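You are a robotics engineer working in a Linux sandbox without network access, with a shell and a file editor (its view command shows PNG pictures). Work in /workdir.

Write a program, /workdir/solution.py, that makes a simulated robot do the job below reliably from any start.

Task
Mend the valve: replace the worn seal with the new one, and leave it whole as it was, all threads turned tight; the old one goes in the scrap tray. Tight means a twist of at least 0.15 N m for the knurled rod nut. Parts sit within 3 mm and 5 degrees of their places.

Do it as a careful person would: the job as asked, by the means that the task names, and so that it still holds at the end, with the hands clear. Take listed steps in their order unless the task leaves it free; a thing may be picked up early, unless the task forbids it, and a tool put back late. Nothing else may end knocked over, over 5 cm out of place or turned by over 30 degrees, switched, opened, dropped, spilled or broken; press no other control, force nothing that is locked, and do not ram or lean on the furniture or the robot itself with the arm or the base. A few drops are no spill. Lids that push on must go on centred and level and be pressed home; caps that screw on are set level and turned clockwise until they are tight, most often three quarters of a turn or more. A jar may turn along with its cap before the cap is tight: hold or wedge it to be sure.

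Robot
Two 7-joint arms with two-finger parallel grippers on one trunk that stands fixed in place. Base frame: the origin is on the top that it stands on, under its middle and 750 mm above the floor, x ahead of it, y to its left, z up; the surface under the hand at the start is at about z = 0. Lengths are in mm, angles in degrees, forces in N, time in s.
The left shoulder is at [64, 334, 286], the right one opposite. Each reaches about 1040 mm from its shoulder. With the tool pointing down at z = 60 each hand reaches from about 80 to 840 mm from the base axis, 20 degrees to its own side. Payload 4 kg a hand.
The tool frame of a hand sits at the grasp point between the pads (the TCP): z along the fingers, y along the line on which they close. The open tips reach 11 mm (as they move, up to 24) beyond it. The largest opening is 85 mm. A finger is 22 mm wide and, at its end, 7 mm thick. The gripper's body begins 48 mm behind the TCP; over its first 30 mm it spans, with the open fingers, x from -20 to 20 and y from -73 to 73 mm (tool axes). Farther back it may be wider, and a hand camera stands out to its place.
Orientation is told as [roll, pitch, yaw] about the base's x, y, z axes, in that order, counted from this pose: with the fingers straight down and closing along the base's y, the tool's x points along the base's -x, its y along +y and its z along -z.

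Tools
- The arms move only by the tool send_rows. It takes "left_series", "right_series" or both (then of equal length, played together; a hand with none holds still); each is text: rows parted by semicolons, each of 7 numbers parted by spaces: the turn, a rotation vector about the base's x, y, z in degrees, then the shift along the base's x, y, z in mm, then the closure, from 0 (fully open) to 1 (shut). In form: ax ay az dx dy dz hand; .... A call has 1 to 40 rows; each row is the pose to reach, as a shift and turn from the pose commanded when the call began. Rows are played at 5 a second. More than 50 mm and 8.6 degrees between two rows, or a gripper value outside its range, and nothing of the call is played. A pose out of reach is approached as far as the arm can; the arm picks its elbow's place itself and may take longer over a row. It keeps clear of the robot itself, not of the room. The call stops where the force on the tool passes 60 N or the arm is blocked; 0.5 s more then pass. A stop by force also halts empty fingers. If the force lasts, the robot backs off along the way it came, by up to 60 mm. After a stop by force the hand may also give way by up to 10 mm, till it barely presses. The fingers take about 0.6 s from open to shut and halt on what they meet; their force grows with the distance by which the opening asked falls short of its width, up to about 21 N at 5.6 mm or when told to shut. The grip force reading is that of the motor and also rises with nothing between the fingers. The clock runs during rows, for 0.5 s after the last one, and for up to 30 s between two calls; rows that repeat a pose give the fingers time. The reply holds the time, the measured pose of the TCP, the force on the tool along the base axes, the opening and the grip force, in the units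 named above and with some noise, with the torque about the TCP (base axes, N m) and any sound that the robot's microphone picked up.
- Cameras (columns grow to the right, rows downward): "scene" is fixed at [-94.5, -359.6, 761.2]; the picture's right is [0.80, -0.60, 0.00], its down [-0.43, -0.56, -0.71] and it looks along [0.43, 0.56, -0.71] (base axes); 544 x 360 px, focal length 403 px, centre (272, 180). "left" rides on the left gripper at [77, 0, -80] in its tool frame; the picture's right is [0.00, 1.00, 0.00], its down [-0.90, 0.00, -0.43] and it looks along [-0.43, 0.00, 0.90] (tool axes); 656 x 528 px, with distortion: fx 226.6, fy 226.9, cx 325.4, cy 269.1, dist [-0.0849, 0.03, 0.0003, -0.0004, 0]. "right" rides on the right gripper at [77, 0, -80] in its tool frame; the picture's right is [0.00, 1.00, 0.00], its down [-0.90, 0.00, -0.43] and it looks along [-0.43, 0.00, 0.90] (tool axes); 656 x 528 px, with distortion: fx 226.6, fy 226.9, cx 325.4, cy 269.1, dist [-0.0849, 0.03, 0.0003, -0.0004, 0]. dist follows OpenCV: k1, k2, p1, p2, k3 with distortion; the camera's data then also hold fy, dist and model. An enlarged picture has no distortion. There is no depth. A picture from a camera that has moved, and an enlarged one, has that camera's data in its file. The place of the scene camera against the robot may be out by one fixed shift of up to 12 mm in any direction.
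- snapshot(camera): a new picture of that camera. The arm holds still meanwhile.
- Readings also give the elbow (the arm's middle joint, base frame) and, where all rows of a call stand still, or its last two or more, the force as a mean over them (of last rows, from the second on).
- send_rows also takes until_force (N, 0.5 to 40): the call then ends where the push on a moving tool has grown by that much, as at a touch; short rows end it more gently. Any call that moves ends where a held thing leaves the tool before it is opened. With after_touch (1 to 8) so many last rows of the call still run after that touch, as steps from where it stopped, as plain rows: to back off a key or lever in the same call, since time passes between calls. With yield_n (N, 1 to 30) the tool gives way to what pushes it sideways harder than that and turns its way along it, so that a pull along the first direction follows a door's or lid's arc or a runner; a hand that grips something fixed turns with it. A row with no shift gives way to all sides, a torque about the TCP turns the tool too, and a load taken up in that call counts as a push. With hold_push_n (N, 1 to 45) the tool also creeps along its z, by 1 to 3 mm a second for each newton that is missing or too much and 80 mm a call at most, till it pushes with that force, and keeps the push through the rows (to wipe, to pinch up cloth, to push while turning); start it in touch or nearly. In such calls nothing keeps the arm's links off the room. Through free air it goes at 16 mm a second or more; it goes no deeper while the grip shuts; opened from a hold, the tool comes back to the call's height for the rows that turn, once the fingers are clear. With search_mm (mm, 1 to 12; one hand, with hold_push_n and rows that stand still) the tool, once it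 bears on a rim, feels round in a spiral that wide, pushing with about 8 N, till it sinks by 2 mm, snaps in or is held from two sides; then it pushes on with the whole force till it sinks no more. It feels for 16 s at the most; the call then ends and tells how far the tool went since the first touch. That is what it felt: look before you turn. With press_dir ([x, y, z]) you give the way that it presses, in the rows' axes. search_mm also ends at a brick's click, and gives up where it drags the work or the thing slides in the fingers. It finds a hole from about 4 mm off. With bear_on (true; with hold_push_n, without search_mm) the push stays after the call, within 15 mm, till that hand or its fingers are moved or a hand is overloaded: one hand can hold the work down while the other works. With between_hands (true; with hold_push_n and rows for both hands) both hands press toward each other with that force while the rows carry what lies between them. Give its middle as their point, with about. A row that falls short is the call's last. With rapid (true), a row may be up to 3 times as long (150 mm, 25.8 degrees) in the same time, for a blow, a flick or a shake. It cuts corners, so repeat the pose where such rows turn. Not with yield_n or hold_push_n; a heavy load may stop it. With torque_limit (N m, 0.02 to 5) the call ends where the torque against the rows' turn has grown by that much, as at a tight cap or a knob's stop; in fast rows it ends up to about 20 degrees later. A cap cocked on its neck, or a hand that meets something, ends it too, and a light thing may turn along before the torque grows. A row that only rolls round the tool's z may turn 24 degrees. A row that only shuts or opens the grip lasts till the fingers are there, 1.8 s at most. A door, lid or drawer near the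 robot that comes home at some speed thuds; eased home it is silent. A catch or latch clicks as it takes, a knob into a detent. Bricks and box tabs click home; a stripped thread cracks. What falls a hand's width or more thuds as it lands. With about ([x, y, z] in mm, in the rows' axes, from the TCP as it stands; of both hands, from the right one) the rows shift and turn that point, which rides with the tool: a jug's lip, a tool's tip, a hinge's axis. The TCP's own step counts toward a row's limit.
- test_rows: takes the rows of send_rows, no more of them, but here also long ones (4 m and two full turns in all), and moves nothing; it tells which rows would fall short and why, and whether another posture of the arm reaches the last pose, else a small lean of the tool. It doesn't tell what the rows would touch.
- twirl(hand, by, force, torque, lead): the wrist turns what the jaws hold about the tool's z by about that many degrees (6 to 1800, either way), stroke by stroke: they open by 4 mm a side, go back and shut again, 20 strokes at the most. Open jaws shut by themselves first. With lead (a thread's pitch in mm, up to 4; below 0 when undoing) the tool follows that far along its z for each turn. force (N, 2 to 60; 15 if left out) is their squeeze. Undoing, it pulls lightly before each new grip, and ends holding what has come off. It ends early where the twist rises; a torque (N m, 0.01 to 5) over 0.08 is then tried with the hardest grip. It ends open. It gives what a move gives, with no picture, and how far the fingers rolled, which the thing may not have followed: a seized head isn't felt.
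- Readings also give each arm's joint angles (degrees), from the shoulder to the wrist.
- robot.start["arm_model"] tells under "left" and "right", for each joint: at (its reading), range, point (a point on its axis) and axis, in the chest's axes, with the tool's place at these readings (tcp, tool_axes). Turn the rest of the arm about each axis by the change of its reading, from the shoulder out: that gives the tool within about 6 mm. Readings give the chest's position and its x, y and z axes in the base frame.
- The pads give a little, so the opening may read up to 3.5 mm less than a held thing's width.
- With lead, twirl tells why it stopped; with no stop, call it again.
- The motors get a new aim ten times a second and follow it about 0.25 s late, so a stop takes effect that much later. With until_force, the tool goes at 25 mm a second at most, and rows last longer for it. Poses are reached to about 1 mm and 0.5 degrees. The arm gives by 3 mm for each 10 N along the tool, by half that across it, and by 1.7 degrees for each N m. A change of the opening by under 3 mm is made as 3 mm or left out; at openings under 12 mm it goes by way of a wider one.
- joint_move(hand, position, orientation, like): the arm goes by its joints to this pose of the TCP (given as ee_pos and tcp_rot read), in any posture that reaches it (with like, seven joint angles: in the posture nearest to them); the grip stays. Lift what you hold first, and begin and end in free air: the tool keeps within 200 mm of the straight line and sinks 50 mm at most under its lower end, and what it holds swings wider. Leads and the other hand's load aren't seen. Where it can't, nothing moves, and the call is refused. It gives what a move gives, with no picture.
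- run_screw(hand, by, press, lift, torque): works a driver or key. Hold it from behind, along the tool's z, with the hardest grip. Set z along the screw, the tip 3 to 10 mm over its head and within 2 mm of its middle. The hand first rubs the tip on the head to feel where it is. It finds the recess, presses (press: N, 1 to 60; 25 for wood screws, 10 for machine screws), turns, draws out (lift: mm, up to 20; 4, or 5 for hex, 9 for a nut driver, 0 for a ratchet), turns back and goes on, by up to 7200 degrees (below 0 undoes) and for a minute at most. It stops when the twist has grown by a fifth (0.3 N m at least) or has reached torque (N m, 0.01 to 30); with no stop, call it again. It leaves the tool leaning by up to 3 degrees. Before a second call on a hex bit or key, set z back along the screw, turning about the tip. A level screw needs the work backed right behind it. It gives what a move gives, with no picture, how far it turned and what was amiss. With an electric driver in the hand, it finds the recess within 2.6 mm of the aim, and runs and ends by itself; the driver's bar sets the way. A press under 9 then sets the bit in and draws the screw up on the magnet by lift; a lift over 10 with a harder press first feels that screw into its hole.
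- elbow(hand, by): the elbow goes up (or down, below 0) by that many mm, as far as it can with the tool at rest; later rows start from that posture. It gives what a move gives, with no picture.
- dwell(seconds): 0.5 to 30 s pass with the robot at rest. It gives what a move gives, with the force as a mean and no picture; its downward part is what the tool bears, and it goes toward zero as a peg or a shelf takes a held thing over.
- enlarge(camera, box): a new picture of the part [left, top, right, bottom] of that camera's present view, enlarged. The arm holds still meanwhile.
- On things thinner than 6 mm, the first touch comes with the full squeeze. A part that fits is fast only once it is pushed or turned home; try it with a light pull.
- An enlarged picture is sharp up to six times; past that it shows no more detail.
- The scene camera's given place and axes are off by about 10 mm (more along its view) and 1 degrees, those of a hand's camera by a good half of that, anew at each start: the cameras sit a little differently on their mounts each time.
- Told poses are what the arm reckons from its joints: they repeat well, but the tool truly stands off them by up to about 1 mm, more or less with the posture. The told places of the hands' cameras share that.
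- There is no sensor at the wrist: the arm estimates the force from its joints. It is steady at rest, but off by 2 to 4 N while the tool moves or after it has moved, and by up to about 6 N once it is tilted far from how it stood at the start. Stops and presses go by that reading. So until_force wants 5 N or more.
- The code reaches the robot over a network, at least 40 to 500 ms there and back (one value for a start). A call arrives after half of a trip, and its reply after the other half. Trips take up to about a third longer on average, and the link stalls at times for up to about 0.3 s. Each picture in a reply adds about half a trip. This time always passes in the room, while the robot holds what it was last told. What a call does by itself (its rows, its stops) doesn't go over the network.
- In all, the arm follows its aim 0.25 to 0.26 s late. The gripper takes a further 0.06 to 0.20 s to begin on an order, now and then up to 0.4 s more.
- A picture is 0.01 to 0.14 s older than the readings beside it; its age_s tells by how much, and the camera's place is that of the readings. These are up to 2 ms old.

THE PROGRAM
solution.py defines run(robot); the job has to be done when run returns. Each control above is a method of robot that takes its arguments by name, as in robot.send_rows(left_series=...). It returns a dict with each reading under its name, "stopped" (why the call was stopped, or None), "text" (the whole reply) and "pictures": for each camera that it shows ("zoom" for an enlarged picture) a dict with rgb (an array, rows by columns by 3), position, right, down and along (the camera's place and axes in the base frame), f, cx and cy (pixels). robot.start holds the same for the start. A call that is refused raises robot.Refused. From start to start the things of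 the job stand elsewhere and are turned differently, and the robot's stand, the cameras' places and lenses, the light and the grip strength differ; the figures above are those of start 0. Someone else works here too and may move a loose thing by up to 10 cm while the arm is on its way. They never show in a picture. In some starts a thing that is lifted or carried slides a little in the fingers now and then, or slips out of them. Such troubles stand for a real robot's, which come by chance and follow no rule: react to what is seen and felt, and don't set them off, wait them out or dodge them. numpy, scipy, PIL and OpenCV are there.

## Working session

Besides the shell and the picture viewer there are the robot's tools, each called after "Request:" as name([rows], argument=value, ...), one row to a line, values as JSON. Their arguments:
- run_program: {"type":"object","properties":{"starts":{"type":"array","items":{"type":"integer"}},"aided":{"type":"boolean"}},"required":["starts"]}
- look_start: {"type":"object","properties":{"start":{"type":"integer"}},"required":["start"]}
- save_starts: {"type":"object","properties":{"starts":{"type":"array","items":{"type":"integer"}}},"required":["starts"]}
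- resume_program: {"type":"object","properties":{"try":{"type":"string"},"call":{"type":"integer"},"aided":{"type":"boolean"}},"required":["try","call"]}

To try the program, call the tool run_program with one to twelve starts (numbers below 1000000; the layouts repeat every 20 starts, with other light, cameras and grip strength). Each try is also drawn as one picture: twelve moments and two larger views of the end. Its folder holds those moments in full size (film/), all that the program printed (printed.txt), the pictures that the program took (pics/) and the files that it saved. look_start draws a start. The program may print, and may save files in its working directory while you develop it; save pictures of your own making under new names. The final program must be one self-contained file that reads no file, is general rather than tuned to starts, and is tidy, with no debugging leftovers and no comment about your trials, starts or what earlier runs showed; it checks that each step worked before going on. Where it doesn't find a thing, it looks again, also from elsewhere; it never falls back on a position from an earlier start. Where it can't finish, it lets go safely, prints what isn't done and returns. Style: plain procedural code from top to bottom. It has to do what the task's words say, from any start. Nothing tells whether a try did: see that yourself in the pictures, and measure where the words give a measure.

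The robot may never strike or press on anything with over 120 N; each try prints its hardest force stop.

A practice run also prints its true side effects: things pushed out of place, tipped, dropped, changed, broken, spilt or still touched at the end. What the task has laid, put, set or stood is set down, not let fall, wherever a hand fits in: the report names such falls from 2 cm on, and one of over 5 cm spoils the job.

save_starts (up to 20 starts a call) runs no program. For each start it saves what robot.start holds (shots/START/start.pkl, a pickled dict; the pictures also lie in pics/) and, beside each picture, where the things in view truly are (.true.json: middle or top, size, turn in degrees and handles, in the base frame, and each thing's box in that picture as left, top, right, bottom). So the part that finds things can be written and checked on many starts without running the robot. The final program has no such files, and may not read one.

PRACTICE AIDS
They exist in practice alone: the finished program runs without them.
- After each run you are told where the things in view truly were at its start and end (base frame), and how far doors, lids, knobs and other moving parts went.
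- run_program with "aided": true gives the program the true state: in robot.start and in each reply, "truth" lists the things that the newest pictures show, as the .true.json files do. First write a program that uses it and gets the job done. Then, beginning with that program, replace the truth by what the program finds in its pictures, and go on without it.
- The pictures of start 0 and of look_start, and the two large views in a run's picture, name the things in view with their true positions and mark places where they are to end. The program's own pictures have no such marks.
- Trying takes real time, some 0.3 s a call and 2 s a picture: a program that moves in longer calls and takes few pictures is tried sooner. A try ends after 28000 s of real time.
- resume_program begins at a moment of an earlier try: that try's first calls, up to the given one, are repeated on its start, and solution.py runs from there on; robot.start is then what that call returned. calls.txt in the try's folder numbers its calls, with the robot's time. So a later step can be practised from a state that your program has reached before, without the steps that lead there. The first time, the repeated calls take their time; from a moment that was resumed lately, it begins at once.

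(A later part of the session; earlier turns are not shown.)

```bash
cd /workdir && cat build.sh && wc -l src/*.py dev/*.py
```

```text
#!/bin/bash
cd /workdir
python3 - "$@" <<'P'
import glob,sys
parts=[open(f).read().strip('\n') for f in sorted(glob.glob('src/*.py'))]
s='\n\n\n'.join(parts)+'\n'
for extra in sys.argv[1:]: s+=open(f'dev/{extra}.py').read()
compile(s,'solution.py','exec'); open('solution.py','w').write(s); print(len(s.split('\n')),'lines')
P
    47 src/a_head.py
    76 src/b_camera.py
    47 src/b_shapes.py
    96 src/c_fit.py
    43 src/d_things.py
   107 src/e_room.py
   161 src/f_arm.py
   163 src/g_find.py
   372 src/h_handle.py
   145 src/i_run.py
    19 dev/e1.py
    28 dev/e2.py
    25 dev/e3.py
    36 dev/e4.py
    35 dev/e5.py
    54 dev/e6.py
    36 dev/e7.py
     4 dev/ed.py
     9 dev/hist.py
    59 dev/hook.py
    73 dev/lib0.py
    19 dev/mkset.py
    10 dev/mos.py
    10 dev/pk.py
     8 dev/show.py
    24 dev/t1.py
    17 dev/t2.py
    19 dev/t3.py
    18 dev/t4.py
    12 dev/t5.py
    14 dev/t6.py
    12 dev/t7.py
    13 dev/t8.py
    42 dev/v0.py
    76 dev/x_drop.py
    44 dev/x_tip.py
  1973 total
```

```bash
cd /workdir && cat src/a_head.py src/b_camera.py src/b_shapes.py
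```

```text
"""Mends the valve: takes it apart, scraps the worn seal, fits the new one and builds the valve up again.

Lengths are in mm and angles in degrees. A pose is a 4 x 4 matrix in the base frame. A hand's pose has z up and
its fingers closing along y; a thing's pose lies in the middle of its underside, with x along its length.
"""
import itertools
from types import SimpleNamespace

import cv2
import numpy as np
from scipy import ndimage
from scipy.optimize import least_squares
from scipy.spatial.transform import Rotation

X, Y, Z = np.eye(3)
HANDS = ("left", "right")
NUTS = ("first nut", "second nut")
REACH = (255.0, 690.0)      # from the shoulder, with the fingers pointing down
TWIST = 120.0               # how far the wrist turns either way from its middle
HIGH = 400.0                # a hand at this height is above everything on the table
LOOK = 150.0                # height from which a thing is measured before it is gripped
WRIST = 310.0               # from the TCP to the middle of the wrist
ROD_TOP, NEEDLE_TOP = 100.0, 72.0
THREAD = 6.0                # how far a nut goes down its rod
LEAD = 2 * TWIST / 360      # how far it goes in one stroke, at a pitch of 1 mm
TRAY_FLOOR, PLATE = 4.0, 6.0
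NUT_OPENING = 31.0
NUT_SQUEEZE = 13.5          # an opening that gives some 30 N: the pads then slip at twice the twist asked for
TILTS = (0, 30, 60, 90, 115, 150, 180)     # from which a fallen part's pose is sought
CELL = 10.0                 # of the room's height map
AREA = (0.0, 780.0, -560.0, 560.0)

COLOURS = {                 # ranges of hue, saturation and brightness
    "mat": ((120, 188), (0.24, 0.6), (0.15, 9)),
    "white": ((0, 360), (0, 0.24), (0.55, 9)),
    "dark": ((0, 360), (0, 0.24), (0, 0.85)),
    "brass": ((34, 75), (0.45, 1), (0.2, 9)),
    "brown": ((8, 42), (0.35, 1), (0.2, 9)),
    "blue": ((195, 245), (0.5, 1), (0.2, 9)),
    "red": ((335, 372), (0.5, 1), (0.3, 9)),
}


class Mishap(Exception):
    """A step did not work."""


# ---------------------------------------------------------------- poses and cameras

def wrap(angle):
    return (angle + 180.0) % 360.0 - 180.0


def turn(axis, degrees):
    return Rotation.from_rotvec(np.asarray(axis, float) * degrees, degrees=True).as_matrix()


def frame(position, axes=np.eye(3)):
    pose = np.eye(4)
    pose[:3, :3], pose[:3, 3] = axes, position
    return pose


def upright(position, yaw):
    return frame(position, turn(Z, yaw))


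def at_height(pose, z):
    return frame([*pose[:2, 3], z], pose[:3, :3])


def carry_points(pose, points):
    return np.asarray(points, float) @ pose[:3, :3].T + pose[:3, 3]


def heading(pose):
    return np.degrees(np.arctan2(pose[1, 0], pose[0, 0]))


def make_view(picture, pose):
    """A picture with its lens, taken by a camera at that pose."""
    return {"pose": pose, "rgb": picture["rgb"], "dist": picture.get("dist"),
            "focal": np.array([picture["f"], picture.get("fy", picture["f"])]),
            "centre": np.array([picture["cx"], picture["cy"]]) - 0.5}


def project(view, points):
    """Pixel places of base-frame points; what is behind the camera lands far outside."""
    local = (np.asarray(points, float) - view["pose"][:3, 3]) @ view["pose"][:3, :3]
    ray = local[..., :2] / np.maximum(local[..., 2:], 1e-3)
    ray = np.where(local[..., 2:] > 1e-3, np.clip(ray, -30.0, 30.0), 30.0)
    if view["dist"] is not None:
        k1, k2, p1, p2, k3 = view["dist"]
        x, y = ray[..., 0], ray[..., 1]
        r2 = x * x + y * y
        gain = 1 + r2 * (k1 + r2 * (k2 + r2 * k3))
        ray = np.stack([x * gain + 2 * p1 * x * y + p2 * (r2 + 2 * x * x),
                        y * gain + p1 * (r2 + 2 * y * y) + 2 * p2 * x * y], -1)
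    return ray * view["focal"] + view["centre"]


def sample(image, pixels):
    """Values of an image at pixel places (rows by columns by 2), zero outside it."""
    return cv2.remap(image, pixels.astype(np.float32), None, cv2.INTER_LINEAR)


def pixels_per_mm(view, point):
    return view["focal"][0] / ((point - view["pose"][:3, 3]) @ view["pose"][:3, 2])


def coloured(view, colour, any_light=False):
    """1 where the picture has that colour, else 0. Brightness counts against the mat's."""
    hue, saturation, value = cv2.split(cv2.cvtColor(cv2.GaussianBlur(view["rgb"], (0, 0), 0.7) / np.float32(255),
                                                    cv2.COLOR_RGB2HSV))

    def tinted(hues, saturations, _):
        return ((hue - hues[0]) % 360 <= hues[1] - hues[0]) & (saturation >= saturations[0]) & (saturation <= saturations[1])

    mask, (dimmest, brightest) = tinted(*COLOURS[colour]), COLOURS[colour][2]
    if not any_light:
        value /= np.median(np.append(value[tinted(*COLOURS["mat"])], 0.5))
        mask &= (value >= dimmest) & (value <= brightest)
    return mask.astype(np.float32)
# ---------------------------------------------------------------- shapes
# A shape is a list of edge points: place, direction, a face normal that must look at the camera, and one that must not.

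def rim(length, width, corner, degrees):
    """The points of a rounded rectangle whose outward normals lie at those angles, and the normals."""
    normals = np.array([turn(Z, angle + 1e-4) @ X for angle in degrees])
    return np.sign(normals) * [length / 2 - corner, width / 2 - corner, 0] + corner * normals, normals


def loop(length, width, corner, centre, up, out=0.0):
    """A level edge, seen from where the face with the normal up * z + out * outward is seen."""
    both = np.hstack(rim(length, width, corner, range(361)))
    run = np.r_[0, np.cumsum(np.linalg.norm(np.diff(both[:, :3], axis=0), axis=1))]
    marks = np.linspace(0, run[-1], max(20, int(run[-1] / 1.5)), endpoint=False)
    points, normals = np.hsplit(np.stack([np.interp(marks, run, column) for column in both.T], 1), 2)
    return np.stack([points + centre, np.cross(Z, normals), up * Z + out * normals, 0 * normals], 1)


def ring(diameter, centre, up, out=0.0):
    return loop(diameter, diameter, diameter / 2, centre, up, out)


def prism(length, width, corner, low, high, chamfer):
    """An upright body with rounded corners and chamfered rims, as it shows from above."""
    flanks = [[point + z * Z, Z, turn(Z, way) @ normal, turn(Z, -way) @ normal]
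              for point, normal in zip(*rim(length, width, corner, range(5, 360, 10)))
              for z in np.arange(low + chamfer + 0.75, high - chamfer, 1.5) for way in (-5, 5)]
    return np.vstack([loop(length - 2 * chamfer, width - 2 * chamfer, corner - chamfer, high * Z, 1),
                      loop(length, width, corner, (high - chamfer) * Z, 1, 1), flanks,
                      loop(length, width, corner, (low + chamfer) * Z, 0, 1)])


def drum(diameter, low, high, chamfer):
    return prism(diameter, diameter, diameter / 2, low, high, chamfer)


def hole(diameter, centre):
    return np.vstack([ring(diameter + 1.8, centre, 1), ring(diameter, centre - 0.9 * Z, 1, -1)])


def block(height, bore):
    top = height * Z
    return np.vstack([prism(70, 44, 4.5, 0, height, 0.5), hole(bore, top), hole(6.5, top + 26 * X), hole(6.5, top - 26 * X)])


def moved(shape, shift, axes=np.eye(3)):
    return shape @ axes.T + np.array([shift, [0, 0, 0], [0, 0, 0], [0, 0, 0]])
```

```bash
cd /workdir && cat src/c_fit.py src/d_things.py
```

```text
# ---------------------------------------------------------------- fitting shapes to the edges of a picture

def edge_field(view):
    """Edge strength (0 to 1) and direction of each pixel, as a vector of twice the edge normal's angle."""
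    if "edges" not in view:
        light = np.log(cv2.GaussianBlur(view["rgb"].astype(np.float32), (0, 0), 1.1) + 25.0)
        gx, gy = cv2.Scharr(light, -1, 1, 0) / 32, cv2.Scharr(light, -1, 0, 1) / 32
        power = (gx * gx + gy * gy).sum(2)
        noise = np.sqrt(np.median(power))
        strength = np.sqrt(power)
        gain = (strength / (strength + 6 * noise + 0.01)) ** 2 / (power + 1e-9)
        view["edges"] = np.dstack([(gx * gx - gy * gy).sum(2) * gain, (2 * gx * gy).sum(2) * gain]).astype(np.float32)
    return view["edges"]


def blurred_field(view, blur):
    if blur not in view:
        view[blur] = cv2.GaussianBlur(edge_field(view), (0, 0), blur)
    return view[blur]


def seen_edges(view, shape, pose):
    """The shape's edge points that face the camera, and their normals in the picture."""
    eye = carry_points(np.linalg.inv(pose), view["pose"][:3, 3]) - shape[:, 0]
    eye /= np.linalg.norm(eye, axis=1, keepdims=True)
    edges = shape[((eye * shape[:, 2]).sum(1) > 0) & ((eye * shape[:, 3]).sum(1) <= 0)]
    points = carry_points(pose, edges[:, 0])
    along = project(view, points + 0.1 * edges[:, 1] @ pose[:3, :3].T) - project(view, points)
    along /= np.linalg.norm(along, axis=1, keepdims=True) + 1e-9
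    return points, along[:, ::-1] * [1, -1]


def edge_response(field, pixels, normals):
    doubled = np.stack([normals[:, 0] ** 2 - normals[:, 1] ** 2, 2 * normals[:, 0] * normals[:, 1]], -1)
    return (sample(field, pixels) * doubled).sum(-1)


def twisted(pose, axes, step):
    """The pose shifted along, and turned at its own origin about, the given axes."""
    return frame(pose[:3, 3] + axes @ step[:3], turn(axes @ step[3:], 1.0) @ pose[:3, :3])


def search_shape(view, shape, pose, axes, spans, grain):
    """The best pose on a grid that reaches spans (three in mm, three in degrees) each way from the given one."""
    field = blurred_field(view, round(max(0.5, 0.55 * grain * pixels_per_mm(view, pose[:3, 3])), 1))
    reach = np.linalg.norm(shape[:, 0] - shape[:, 0].mean(0), axis=1).mean()
    steps = [grain] * 3 + [np.degrees(grain / reach)] * 3
    ticks = [np.linspace(-span, span, 2 * int(np.ceil(span / step)) + 1) for span, step in zip(spans, steps)]
    shifts = np.array(list(itertools.product(*ticks[:3])))
    best, best_score = pose, -np.inf
    for angles in itertools.product(*ticks[3:]):
        turned = twisted(pose, axes, np.array([0, 0, 0, *angles]))
        points, normals = seen_edges(view, shape, turned)
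        every = max(1, len(points) // 200)
        pixels = project(view, points[::every] + (shifts @ axes.T)[:, None])
        scores = edge_response(field, pixels, normals[::every]).mean(1)
        if scores.max() > best_score:
            best_score = scores.max()
            best = frame(turned[:3, 3] + axes @ shifts[scores.argmax()], turned[:3, :3])
    return best


def refine_shape(view, shape, pose, axes, free, grain):
    """Draws the shape's edges onto the picture's, by those of the six shifts and turns that are free."""
    field, scale = edge_field(view), pixels_per_mm(view, pose[:3, 3])
    for width in np.geomspace(max(0.6 * grain * scale, 1.0), 1.0, 18):
        points, normals = seen_edges(view, shape, pose)
        pixels = project(view, points)
        offsets = np.linspace(-2.5, 2.5, 21) * width
        response = edge_response(field, pixels + offsets[:, None, None] * normals, normals).clip(0) ** 2
        weights = response * np.exp(-0.5 * (offsets[:, None] / width) ** 2)
        total = weights.sum(0)
        error = (weights * offsets[:, None]).sum(0) / (total + 1e-9)
        trust = np.sqrt(total / (total + 0.15))
        own = carry_points(np.linalg.inv(pose), points)
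        slopes = np.array([((project(view, carry_points(twisted(pose, axes, 0.01 * np.eye(6)[k]), own)) - pixels)
                            * normals).sum(1) / 0.01 for k in free]).T * trust[:, None]
        step = np.zeros(6)
        step[free] = np.linalg.solve(slopes.T @ slopes + np.eye(len(free)), slopes.T @ (error * trust))
        pose = twisted(pose, axes, 1.4 * step)
    return pose


def match(view, shape, pose):
    """The share of the shape's edges that the picture shows."""
    points, normals = seen_edges(view, shape, pose)
    offsets = np.linspace(-1, 1, 5)[:, None, None] * max(1.0, 0.2 * pixels_per_mm(view, pose[:3, 3]))
    response = edge_response(edge_field(view), project(view, points) + offsets * normals, normals).max(0)
    return float((response / 0.25).clip(0, 1).mean())


def fit_shape(view, shape, pose, spans, axes=np.eye(3), grain=1.2):
    """The shape's pose in a picture, within spans of the given one, and how well it matches there."""
    pose = search_shape(view, shape, pose, axes, spans, grain)
    pose = refine_shape(view, shape, pose, axes, np.flatnonzero(spans), grain)
    return pose, match(view, shape, pose)
# ---------------------------------------------------------------- the things

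def thing(shape, colour, size, face):
    """shape: its edges as it stands; face: edge points on top of it that show its colour."""
    return SimpleNamespace(shape=shape, colour=colour, size=np.array(size, float), face=face[:, 0], seat=None,
                           round=size[0] == size[1])


def part(shape, colour, size, face, seat, pinch, grasp, middle, below=None, lacks=None):
    """A thing that comes off the valve. seat: its place there; pinch: its width in the fingers; grasp: the TCP's
    height over its underside; middle: the height of its bulk's middle; below: its shape upside down, if that is
    another; lacks: an edge that would only show if it were the other way up. Its solid has its edges from all sides."""
    item = thing(shape, colour, size, face)
    item.seat, item.pinch, item.grasp, item.middle, item.either_way = seat, pinch, grasp, middle, below is None
    under = moved(shape if below is None else below, size[2] * Z, turn(X, 180))
    item.solid = moved(np.vstack([shape, under]), -middle * Z)
    item.lacks = None if lacks is None else moved(lacks, -middle * Z)
    return item


NUT = np.vstack([drum(21.8, 2.5, 14, 0.3), hole(6.3, 14 * Z)])
NUT_BELOW = np.vstack([drum(21.8, 0, 11.5, 0.3), ring(15.7, 14 * Z, 1), ring(16, 13.8 * Z, 1, 1), hole(6.3, 14 * Z)])
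NUT_TOP = np.vstack([ring(20.6, 14 * Z, 1), hole(6.3, 14 * Z)])
SEAL = np.vstack([drum(28, 0, 14, 0.7), hole(5.2, 14 * Z)])
PISTON = np.vstack([drum(30, 0, 9.7, 0.9), drum(12, 9.7, 29, 0.9)])
PISTON_BELOW = np.vstack([drum(30, 19.3, 29, 0.9), hole(5.3, 29 * Z)])
VALVE = np.vstack([moved(NUT_TOP, [26, 0, 90]), moved(NUT_TOP, [-26, 0, 90]), ring(10.2, 90 * Z, 1),
                   loop(69.5, 43.5, 4, 90 * Z, 1)])
THINGS = {
    "valve": thing(VALVE, "dark", (124, 80, 104), loop(30, 32, 8, 90 * Z, 1)),
    "tray": thing(loop(128, 102, 2, 40 * Z, 1), "red", (128, 102, 40), loop(90, 64, 8, 40 * Z, 1)),
    **{name: part(NUT, "white", (22, 22, 14), ring(15, 14 * Z, 1), (x, 0, 90), pinch=22, grasp=27, middle=8,
                  below=NUT_BELOW, lacks=ring(15.7, 14 * Z, 1))
       for name, x in zip(NUTS, (26, -26))},
    "cover": part(block(16, 12.6), "dark", (70, 44, 16), loop(40, 32, 8, 16 * Z, 1), (0, 0, 74),
                  pinch=44, grasp=27, middle=8),
    "piston": part(PISTON, "brass", (30, 30, 29), ring(6, 29 * Z, 1), (0, 0, 61),
                   pinch=12, grasp=40, middle=5, below=PISTON_BELOW),
    "barrel": part(block(28, 30.5), "blue", (70, 44, 28), loop(40, 38, 8, 28 * Z, 1), (0, 0, 46),
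                   pinch=44, grasp=32, middle=14, below=block(28, 28.5), lacks=ring(32.3, 0 * Z, -1)),
    **{name: part(SEAL, colour, (28, 28, 14), ring(18, 14 * Z, 1), (0, 0, 42), pinch=28, grasp=30, middle=7)
       for name, colour in (("worn seal", "brown"), ("new seal", "white"))},
}
```

```bash
cd /workdir && cat src/e_room.py src/f_arm.py
```

```text
# ---------------------------------------------------------------- the room

def floor_points(spacing):
    xs, ys = np.arange(AREA[0], AREA[1] + 1, spacing), np.arange(AREA[2], AREA[3] + 1, spacing)
    return np.stack([*np.meshgrid(xs, ys, indexing="ij"), np.zeros((len(xs), len(ys)))], -1)


def covered(pose, length, width, margin=0.0):
    """The map's cells within margin of a rectangle."""
    outside = np.abs(carry_points(np.linalg.inv(upright(pose[:3, 3], heading(pose))), floor_points(CELL))[..., :2])
    return np.linalg.norm((outside - [length / 2, width / 2]).clip(0), axis=-1) <= margin


def map_room(job):
    """Heights of what stands on the table beside the job's own things: space is free where the mat shows through it."""
    floor, views = floor_points(CELL), survey_views(job)
    rooms = [cv2.distanceTransform(coloured(view, "mat").astype(np.uint8), cv2.DIST_L2, 3) for view in views]
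    solid = floor[..., 0] > 20
    solid &= ~covered(np.eye(4), 0, 0, 110)
    for hand in HANDS:
        solid &= ~covered(frame([*job.shoulder[hand], 0]), 0, 0, 90)
    for name, pose in job.where.items():
        solid &= ~covered(pose, *job.things[name].size[:2], 15 + job.things[name].size[2] / 4)
    job.room = np.zeros(solid.shape)
    for z in np.arange(12.0, 320.0, 14.0):
        for view, room in zip(views, rooms):
            depth = (floor + z * Z - view["pose"][:3, 3]) @ view["pose"][:3, 2]
            solid &= sample(room, project(view, floor + z * Z)) * depth / view["focal"][0] < 0.6 * CELL
        job.room[solid] = z + 14.0
        solid = ndimage.binary_dilation(solid, np.ones((3, 3)))
    if "valve" in job.where:
        away = np.linalg.norm(floor[..., :2] - job.where["valve"][:2, 3], axis=-1)
        job.room = np.minimum(job.room, 60 + 2 * (away - 110).clip(0))
    robot_parts = [(np.eye(4), 0, 0, 50, 100), (np.eye(4), 150, 56, 0, 135), (np.eye(4), 0, 0, 25, 700)]
    robot_parts += [(frame([*job.shoulder[hand], 0]), 0, 0, 55, 700) for hand in HANDS]
    for pose, length, width, margin, height in robot_parts:
        job.room = np.maximum(job.room, height * covered(pose, length, width, margin))


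def heights(job, without=None, hollow=True):
    """The room's map with the job's things where they are now."""
    tops = job.room
    for name, pose in job.where.items():
        if name == "valve":
            for length, width, height in ((124, 80, PLATE), (90, 40, 30), (14, 84, 42), (74, 44, 104)):
                tops = np.maximum(tops, height * covered(pose, length, width, 3))
        elif name == "tray":
            tops = np.maximum(tops, 40 * (covered(pose, 128, 102, 2) & ~(hollow & covered(pose, 116, 90))))
        elif name != without:
            tops = np.maximum(tops, (pose[2, 3] + job.things[name].size[2]) * covered(pose, *job.things[name].size[:2], 2))
    return tops


def footing(job, point):
    """The height of what a part lies on at a point: the tray's floor, the valve's plate or the mat."""
    for name, level in (("tray", TRAY_FLOOR), ("valve", PLATE)):
        if name in job.where:
            inside = np.abs(carry_points(np.linalg.inv(job.where[name]), point)) < THINGS[name].size / 2
            if inside[:2].all():
                return level
    return 0.0


def slopes(tops, cells=6):
    """The map with a steep slope round everything, so that room to the side counts like room above."""
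    away = np.linalg.norm(np.mgrid[-cells:cells + 1, -cells:cells + 1], axis=0) * CELL
    return ndimage.grey_dilation(np.where(tops > 0, tops, -100.0), structure=-4 * (away - CELL).clip(0), mode="nearest")


def hand_points(opening, held=None, wrist=False):
    """Points on the underside of a hand: finger tips, fingers, knuckles, camera, body, what it holds and its wrist."""
    boxes = [(-11, 11, opening / 2 + 7, -24), (-14, 14, opening / 2 + 22, 0), (-20, 20, 73, 25),
             (-105, -40, 25, 58), (-45, 45, 45, 80)]
    if held:
        boxes.append((-held.size[0] / 2, held.size[0] / 2, held.size[1] / 2, -held.grasp))
    if wrist:
        boxes += [(-55, 55, 60, z) for z in range(120, 381, 20)]
    return np.array([[x, y, z] for near, far, half, z in boxes
                     for x in np.linspace(near, far, 6) for y in np.linspace(-half, half, 9)])


def clearance(ground, pose, points):
    placed = carry_points(pose, points)
    cells = (placed[:, :2] - [AREA[0], AREA[2]]) / CELL
    return (placed[:, 2] - ndimage.map_coordinates(ground, cells.T, order=1, mode="nearest")).min()


def likely_places(views, name, last=None):
    """Places where the pictures agree on a patch of the thing's colour and size with mat round it, likeliest first."""
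    item, spacing = THINGS[name], 4.0
    floor = floor_points(spacing)
    shown, mat, seen = np.zeros((3, *floor.shape[:2]), np.float32)
    for view in views:
        pixels = project(view, floor + min(0.7 * item.size[2], 20.0) * Z)
        past_fingers = np.ones(view["rgb"].shape[:2], np.float32)
        past_fingers[int(1.12 * view["centre"][1]):] = 0
        shown += sample(past_fingers * coloured(view, item.colour), pixels)
        mat += sample(past_fingers * coloured(view, "mat"), pixels)
        seen += sample(past_fingers, pixels)
    radius = np.sqrt(item.size[0] * item.size[1]) / 2 / spacing
    core, whole, beside = (ndimage.gaussian_filter(layer / (seen + 0.3), width * radius, mode="constant")
                           for layer, width in ((shown, 0.5), (shown, 1.8), (mat, 1.8)))
    score = (core - whole) * (beside + 0.1)
    peaks = (score == ndimage.maximum_filter(score, int(2 * radius) + 3)) & (score > 0.03)
    if last is not None:
        score /= 1 + (np.linalg.norm(floor[..., :2] - last[:2], axis=-1) / 150) ** 2
    return floor[peaks][np.argsort(-score[peaks])]
# ---------------------------------------------------------------- moving the hands

def ask(job, control, **arguments):
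    try:
        reply = getattr(job.robot, control)(**arguments)
    except job.robot.Refused as refusal:
        raise Mishap(f"{control} was refused: {refusal}")
    job.now.update(reply)
    return reply


def measured(job, hand):
    return frame(job.now[hand + "_ee_pos"], Rotation.from_euler("xyz", job.now[hand + "_tcp_rot"], True).as_matrix())


def polar(job, hand, point):
    """Distance from the shoulder, and the hand's yaw there when its wrist is in the middle of its range."""
    x, y = point[:2] - job.shoulder[hand]
    return np.hypot(x, y), 180.0 + np.degrees(np.arctan2(y, x))


def twist_of(job, hand, pose):
    return wrap(heading(pose) - polar(job, hand, pose[:3, 3])[1])


def hand_pose(job, hand, point, twist=0.0):
    return upright(point, polar(job, hand, np.asarray(point))[1] + twist)


def reaches(job, hand, point, margin=0.0):
    return REACH[0] + margin <= polar(job, hand, point)[0] <= REACH[1] - margin


def within_reach(job, hand, point):
    distance = polar(job, hand, point)[0]
    near = np.clip(distance, REACH[0] + 20, REACH[1] - 130) / distance
    return np.r_[job.shoulder[hand] + near * (point[:2] - job.shoulder[hand]), point[2]]


def raised(job, hand, pose, z):
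    """The pose at a height, or as near below it as the wrist allows so far from the shoulder."""
    out = polar(job, hand, pose[:3, 3])[0] - 275
    return at_height(pose, min(z, 100 + np.sqrt(max(420 ** 2 - out ** 2, 50 ** 2))))


def series(job, hand, poses):
    """Poses as the rows of a call, by the name of their argument."""
    start, rows, spin = job.aim[hand], [], np.zeros(3)
    for pose in poses:
        before, spin = spin, Rotation.from_matrix(pose[:3, :3] @ start[:3, :3].T).as_rotvec(degrees=True)
        if spin @ before < -90 ** 2:
            spin *= 1 - 360 / np.linalg.norm(spin)
        rows.append(" ".join(f"{v:.3f}" for v in (*spin, *(pose[:3, 3] - start[:3, 3]), 1 - job.opening[hand] / 85)))
    return {hand + "_series": "; ".join(rows)}


def play(job, hand, poses, **options):
    """Sends poses as rows and keeps track of the pose that the arm is aiming at. Tells whether it was stopped."""
    reply = ask(job, "send_rows", **series(job, hand, poses), **options)
    if "on the row's line" in reply["text"] and "until_force" in options:
        job.aim[hand] = at_height(poses[-1], measured(job, hand)[2, 3])
    elif reply["stopped"] or "hold_push_n" in options or "out of reach" in reply["text"]:
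        job.aim[hand] = measured(job, hand)
    else:
        job.aim[hand] = poses[-1]
    if "out of reach" in reply["text"]:
        raise Mishap(f"the {hand} hand fell short of its goal")
    if reply["stopped"] and ("left the tool" in reply["stopped"] or not options):
        raise Mishap(f"the {hand} hand stopped: {reply['stopped']}")
    return bool(reply["stopped"])


def set_jaws(job, hand, opening):
    job.opening[hand] = opening
    play(job, hand, [job.aim[hand]] * 3)


def route(job, hand, start, goal):
    """Poses from start to goal, along an arc round the shoulder and with the wrist within its range."""
    ends = []
    for pose in (start, goal):
        lean = Rotation.from_matrix(turn(Z, -heading(pose)) @ pose[:3, :3]).as_rotvec(degrees=True)
        ends.append(np.r_[polar(job, hand, pose[:3, 3]), pose[2, 3], twist_of(job, hand, pose), lean])
    change = ends[1] - ends[0]
    length = np.linalg.norm([change[0], np.radians(change[1]) * max(ends[0][0], ends[1][0]), change[2]])
    count = int(max(length / 35, (abs(change[1] + change[3]) + np.linalg.norm(change[4:])) / 8)) + 1
    poses = []
    for distance, yaw, z, twist, *lean in np.linspace(ends[0], ends[1], count + 1)[1:]:
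        position = np.r_[job.shoulder[hand], z] - distance * turn(Z, yaw) @ X
        poses.append(frame(position, turn(Z, yaw + twist) @ turn(lean, 1.0)))
    return poses


def glide(job, hand, goal):
    """Moves through free air. What the arm then reads corrects the tracked aim, a little or, if far off, wholly."""
    poses = route(job, hand, job.aim[hand], goal) + [goal]
    for first in range(0, len(poses), 40):
        play(job, hand, poses[first:first + 40])
    error = measured(job, hand)[:3, 3] - goal[:3, 3]
    spin = Rotation.from_matrix(measured(job, hand)[:3, :3] @ goal[:3, :3].T).as_rotvec(degrees=True)
    job.aim[hand] = twisted(goal, np.eye(3), np.r_[error, spin] * np.where(np.abs(np.r_[error, spin]) > 1.2, 1.0, 0.25))


def feel_to(job, hand, z, force, step):
    """Goes straight up or down to a height, or until it touches. Tells whether it touched."""
    start = job.aim[hand]
    count = min(39, int(abs(z - start[2, 3]) / step) + 1)
    levels = [*np.linspace(start[2, 3], z, count + 1)[1:], z]
    return play(job, hand, [at_height(start, level) for level in levels], until_force=force)


def free_level(job, hand, start, goal, ground):
    """The lowest height at which the hand and its load pass from above start to above goal."""
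    points = hand_points(job.opening[hand], job.things.get(job.held))
    way = [at_height(start, 0)] + route(job, hand, at_height(start, 0), at_height(goal, 0))
    return min(HIGH, 15 - min(clearance(ground, pose, points) for pose in way))


def travel(job, hand, goal):
    """Rises as far as the way needs, goes across and comes down at the goal, while the other hand stands aside."""
    for other in HANDS:
        if other != hand:
            stand_aside(job, other)
    start, ground = job.aim[hand], slopes(heights(job))
    level = max(start[2, 3], goal[2, 3], free_level(job, hand, start, goal, ground))
    if level > start[2, 3] + 3:
        glide(job, hand, raised(job, hand, start, level))
    above = raised(job, hand, goal, level)
    glide(job, hand, above)
    low = min(above[2, 3], max(goal[2, 3], free_level(job, hand, goal, goal, ground)))
    if above[2, 3] > low + 0.1:
        glide(job, hand, at_height(goal, low))
    if low > goal[2, 3] + 0.1 and feel_to(job, hand, goal[2, 3], 10, 5):
        raise Mishap(f"something is in the way of the {hand} hand")


def rise(job, hand):
    """Goes straight up as far as it can, and from far out also in towards the shoulder, till it is above everything."""
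    start = job.aim[hand]
    if start[2, 2] < 0.99 and start[2, 3] < 200:
        glide(job, hand, at_height(start, 200))
    glide(job, hand, raised(job, hand, upright(start[:3, 3], heading(start)), HIGH))
    if job.aim[hand][2, 3] < HIGH - 10:
        nearer = within_reach(job, hand, np.r_[start[:2, 3], HIGH])
        glide(job, hand, hand_pose(job, hand, nearer, twist_of(job, hand, start)))


def straighten(job, hand, point):
    """Goes up and then, by its joints, to a point high over the table, with the elbow up and the wrist in its middle."""
    rise(job, hand)
    goal = hand_pose(job, hand, np.r_[point, HIGH])
    bearing = polar(job, hand, goal[:3, 3])[1] - 180
    ask(job, "joint_move", hand=hand, position=goal[:3, 3].tolist(), orientation=[0, 0, float(heading(goal))],
        like=[float(bearing if hand == "right" else -bearing), 10, 0, 100, 0, 70, 0])
    job.aim[hand] = goal


def stand_aside(job, hand):
    aside = job.shoulder[hand] + [310, np.copysign(170, job.shoulder[hand][1])]
    if np.linalg.norm(job.aim[hand][:3, 3] - [*aside, HIGH]) > 10:
        straighten(job, hand, aside)
```

```bash
cd /workdir && cat src/g_find.py
```

```text
# ---------------------------------------------------------------- finding things

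def survey_views(job):
    return [make_view(picture, pose @ job.mount[hand]) for hand, pose, picture in job.survey]


def survey(job):
    """Pictures of the whole table from high above, by both hands."""
    job.survey = []
    for hand in sorted(HANDS, key=lambda hand: hand == job.main):
        side = np.sign(job.shoulder[hand][1])
        for x, y in ((480, 330), (520, 40), (300, 60), (170, -40)):
            travel(job, hand, hand_pose(job, hand, [x, side * y, HIGH]))
            job.survey.append((hand, measured(job, hand), ask(job, "snapshot", camera=hand)["pictures"][hand]))


def close_up(job, hand, centre, radius):
    """An enlarged picture of what lies within radius of a point."""
    view = make_view(job.robot.start["pictures"][hand], measured(job, hand) @ job.mount[hand])
    size = np.array(view["rgb"].shape[1::-1])
    half = size * np.clip(radius * pixels_per_mm(view, centre) / size[1], 1 / 12, 1 / 2)
    middle = np.clip(project(view, centre), half, size - half)
    box = np.r_[middle - half, middle + half].round().astype(int).tolist()
    return make_view(ask(job, "enlarge", camera=hand, box=box)["pictures"]["zoom"], view["pose"])


def view_of(job, hand, item, pose, spans):
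    middle = item.shape[:, 0].mean(0)
    radius = np.linalg.norm(item.shape[:, 0] - middle, axis=1).max() + max(spans[:3]) + 4
    return close_up(job, hand, carry_points(pose, middle), radius)


def has_colour(view, colour, points):
    return sample(coloured(view, colour, True), project(view, points)[None]).mean() > 0.4


def look(job, hand, name, pose, spans, axes=np.eye(3), grain=1.2, hidden=False):
    """The thing's pose if a close-up shows it within spans of the given pose, else None. In the valve or in the
    fingers it is partly hidden, and cannot be mistaken for something else."""
    item = job.things[name]
    view = view_of(job, hand, item, pose, spans)
    pose, quality = fit_shape(view, item.shape, pose, spans, axes, grain)
    return pose if (quality > 0.45 if hidden else quality > 0.7 and has_colour(view, item.colour, carry_points(pose, item.face))) else None


def hand_for(job, point):
    """The main hand if it reaches the point, else the other."""
    return max(HANDS, key=lambda hand: (reaches(job, hand, point), hand == job.main))


def viewpoint(job, hand, place, offset, twist):
    """The hand's pose at an offset from a place on the table, in its own axes, or as near to that as it reaches."""
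    point = carry_points(hand_pose(job, hand, np.r_[place[:2], 0], twist), offset)
    return hand_pose(job, hand, within_reach(job, hand, point), twist)


def on_bare_mat(view, points):
    """The share of points that the picture shows on bare mat, whose tint is the same in light and shade."""
    if "bare" not in view:
        light = np.log(cv2.GaussianBlur(view["rgb"].astype(np.float32), (0, 0), 1.1) + 8.0)
        tint = light[..., 1] - light[..., 0]
        usual = np.median(np.append(tint[coloured(view, "mat") > 0], 0.5))
        view["bare"] = (np.abs(tint - usual) < 0.12 * usual).astype(np.float32)
    return sample(view["bare"], project(view, points)[None]).mean()


def likeness(view, item, pose):
    """How well a part's solid at a pose accounts for a picture: by its edges, its colour and no mat inside it."""
    rims = item.solid[item.solid[:, 2, :2].any(1) & ~item.solid[:, 3].any(1)]
    if not has_colour(view, item.colour, carry_points(pose, 0.7 * rims[:, 0])):
        return 0.0
    score = match(view, item.solid, pose) - on_bare_mat(view, carry_points(pose, rims[:, 0] - rims[:, 2]))
    if item.lacks is not None and item.lacks[0, 2] @ pose[2, :3] > 0.75:
        score -= 0.6 * match(view, item.lacks, pose)
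    return score


def recognise(view, item, place, span):
    """The pose of a part's solid that fits a picture best, however it lies within span of a place, and its likeness."""
    fits, grain = [], max(1.5, span / 8)
    for tilt, spin, yaw in itertools.product(TILTS, (0,) if item.round else (0, 90), (0, 90, 180, 270)):
        level = tilt % 180 == 0
        if (item.either_way and tilt > 90) or (level and spin + yaw > (0 if item.round else 90)):
            continue
        axes = turn(Z, yaw) @ turn(Y, tilt) @ turn(Z, spin)
        pose = frame(place - (item.solid[:, 0] @ axes[2]).min() * Z, axes)
        pose = search_shape(view, item.solid, pose, np.eye(3), [span, span, 0, 0, 0, 0 if level and item.round else 45], grain)
        pose = refine_shape(view, item.solid, pose, np.eye(3), range(6), grain)
        fits.append((pose, likeness(view, item, pose)))
    return max(fits, key=lambda fit: fit[1])


def examine(job, name, place, aside=0):
    """Looks from high above whether the thing is at about that place, and notes where and how it lies. A part that
    may have fallen is looked at from nearer as well."""
    hand, ways = hand_for(job, place), [THINGS[name]] + FALLEN.get(name, []) * (name in job.lost)
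    stages = [((77, 0, HIGH), 15 + ways[0].size[0] / 4, 0.6 if len(ways) > 1 else 0.7), ((0, 0, LOOK), 10, 0.7)]
    ground = slopes(heights(job))
    for offset, span, needed in stages[:len(ways)]:
        place = np.r_[place[:2], footing(job, place)]
        goals = [viewpoint(job, hand, place, offset, twist + aside) for twist in (0, -90, 90)]
        goals = [at_height(goal, max(goal[2, 3], free_level(job, hand, goal, goal, ground))) for goal in goals]
        travel(job, hand, min(goals, key=lambda goal: goal[2, 3]))
        view = view_of(job, hand, ways[0], frame(place), [span])
        score, item, pose = recognise(view, ways, place, span, 0 if hand in job.calibrated else 8)
        if score < needed:
            return False
        place = pose[:3, 3]
    job.things[name], job.where[name] = item, at_height(pose, footing(job, place))
    return True


def views_round(job, place):
    """Pictures of a place from high above, from three sides."""
    hand, views = hand_for(job, place), []
    for twist in (-90, 0, 90):
        travel(job, hand, viewpoint(job, hand, place, HIGH * Z, twist))
        picture = ask(job, "snapshot", camera=hand)["pictures"][hand]
        views.append(make_view(picture, measured(job, hand) @ job.mount[hand]))
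    return views


def find(job, name, last=None):
    """Finds a thing on the table: near its last place or by the survey at hand, and then by new surveys."""
    for attempt in range(3):
        if attempt:
            survey(job)
        views = survey_views(job) if attempt or last is None else views_round(job, last)
        places = [place for place in likely_places(views, name, last)
                  if np.linalg.norm(place) > 70 and any(reaches(job, hand, place, -30) for hand in HANDS)
                  and all(np.linalg.norm(place[:2] - job.shoulder[hand]) > 60 for hand in HANDS)
                  and all(np.linalg.norm(place[:2] - pose[:2, 3]) > 15 for other, pose in job.where.items() if other != "tray")]
        if any(examine(job, name, place, (0, 25, -25)[attempt]) for place in places[:4 + 3 * attempt]):
            return
    raise Mishap(f"the {name} is not to be found")


def calibrate(job, hand):
    """Looks at the valve from all round. Only one mount of the camera and one valve pose agree with all the views."""
    valve, nuts = job.where["valve"], [[26, 0, 104], [-26, 0, 104]]
    sights = []
    for offset, twist in (((0, 60, 260), 0), ((0, -60, 260), 0), ((50, 0, 260), -90), ((0, 0, 146), -TWIST),
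                          ((0, 0, 146), -40), ((0, 0, 146), 40), ((0, 0, 146), TWIST), ((0, 0, 260), 90)):
        travel(job, hand, viewpoint(job, hand, valve[:3, 3], offset, twist))
        view = close_up(job, hand, carry_points(valve, 100 * Z), 55)
        pose, quality = fit_shape(view, VALVE, valve, [20, 20, 14, 0, 0, 2], grain=1.8)
        if quality > 0.7:
            sights.append((view, project(view, carry_points(pose, nuts))))

    def misfit(guess):
        points, change = carry_points(upright([*guess[6:8], 0], guess[8]), nuts), frame(guess[:3], turn(guess[3:6], 1.0))
        errors = [(project(dict(view, pose=view["pose"] @ change), points) - pixels) / pixels_per_mm(view, points[0])
                  for view, pixels in sights]
        return np.r_[np.ravel(errors) / 0.2, guess[:3] / 5, guess[3:6] / 0.6]

    if len(sights) >= 6:
        result = least_squares(misfit, np.r_[np.zeros(6), valve[:2, 3], heading(valve)], loss="soft_l1")
        if np.median(np.abs(result.fun)) < 1.5:
            job.mount[hand] = job.mount[hand] @ frame(result.x[:3], turn(result.x[3:6], 1.0))
            job.where["valve"] = upright([*result.x[6:8], 0], result.x[8])
            job.calibrated.add(hand)
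            return
    raise Mishap(f"the {hand} camera's views of the valve don't agree")
```

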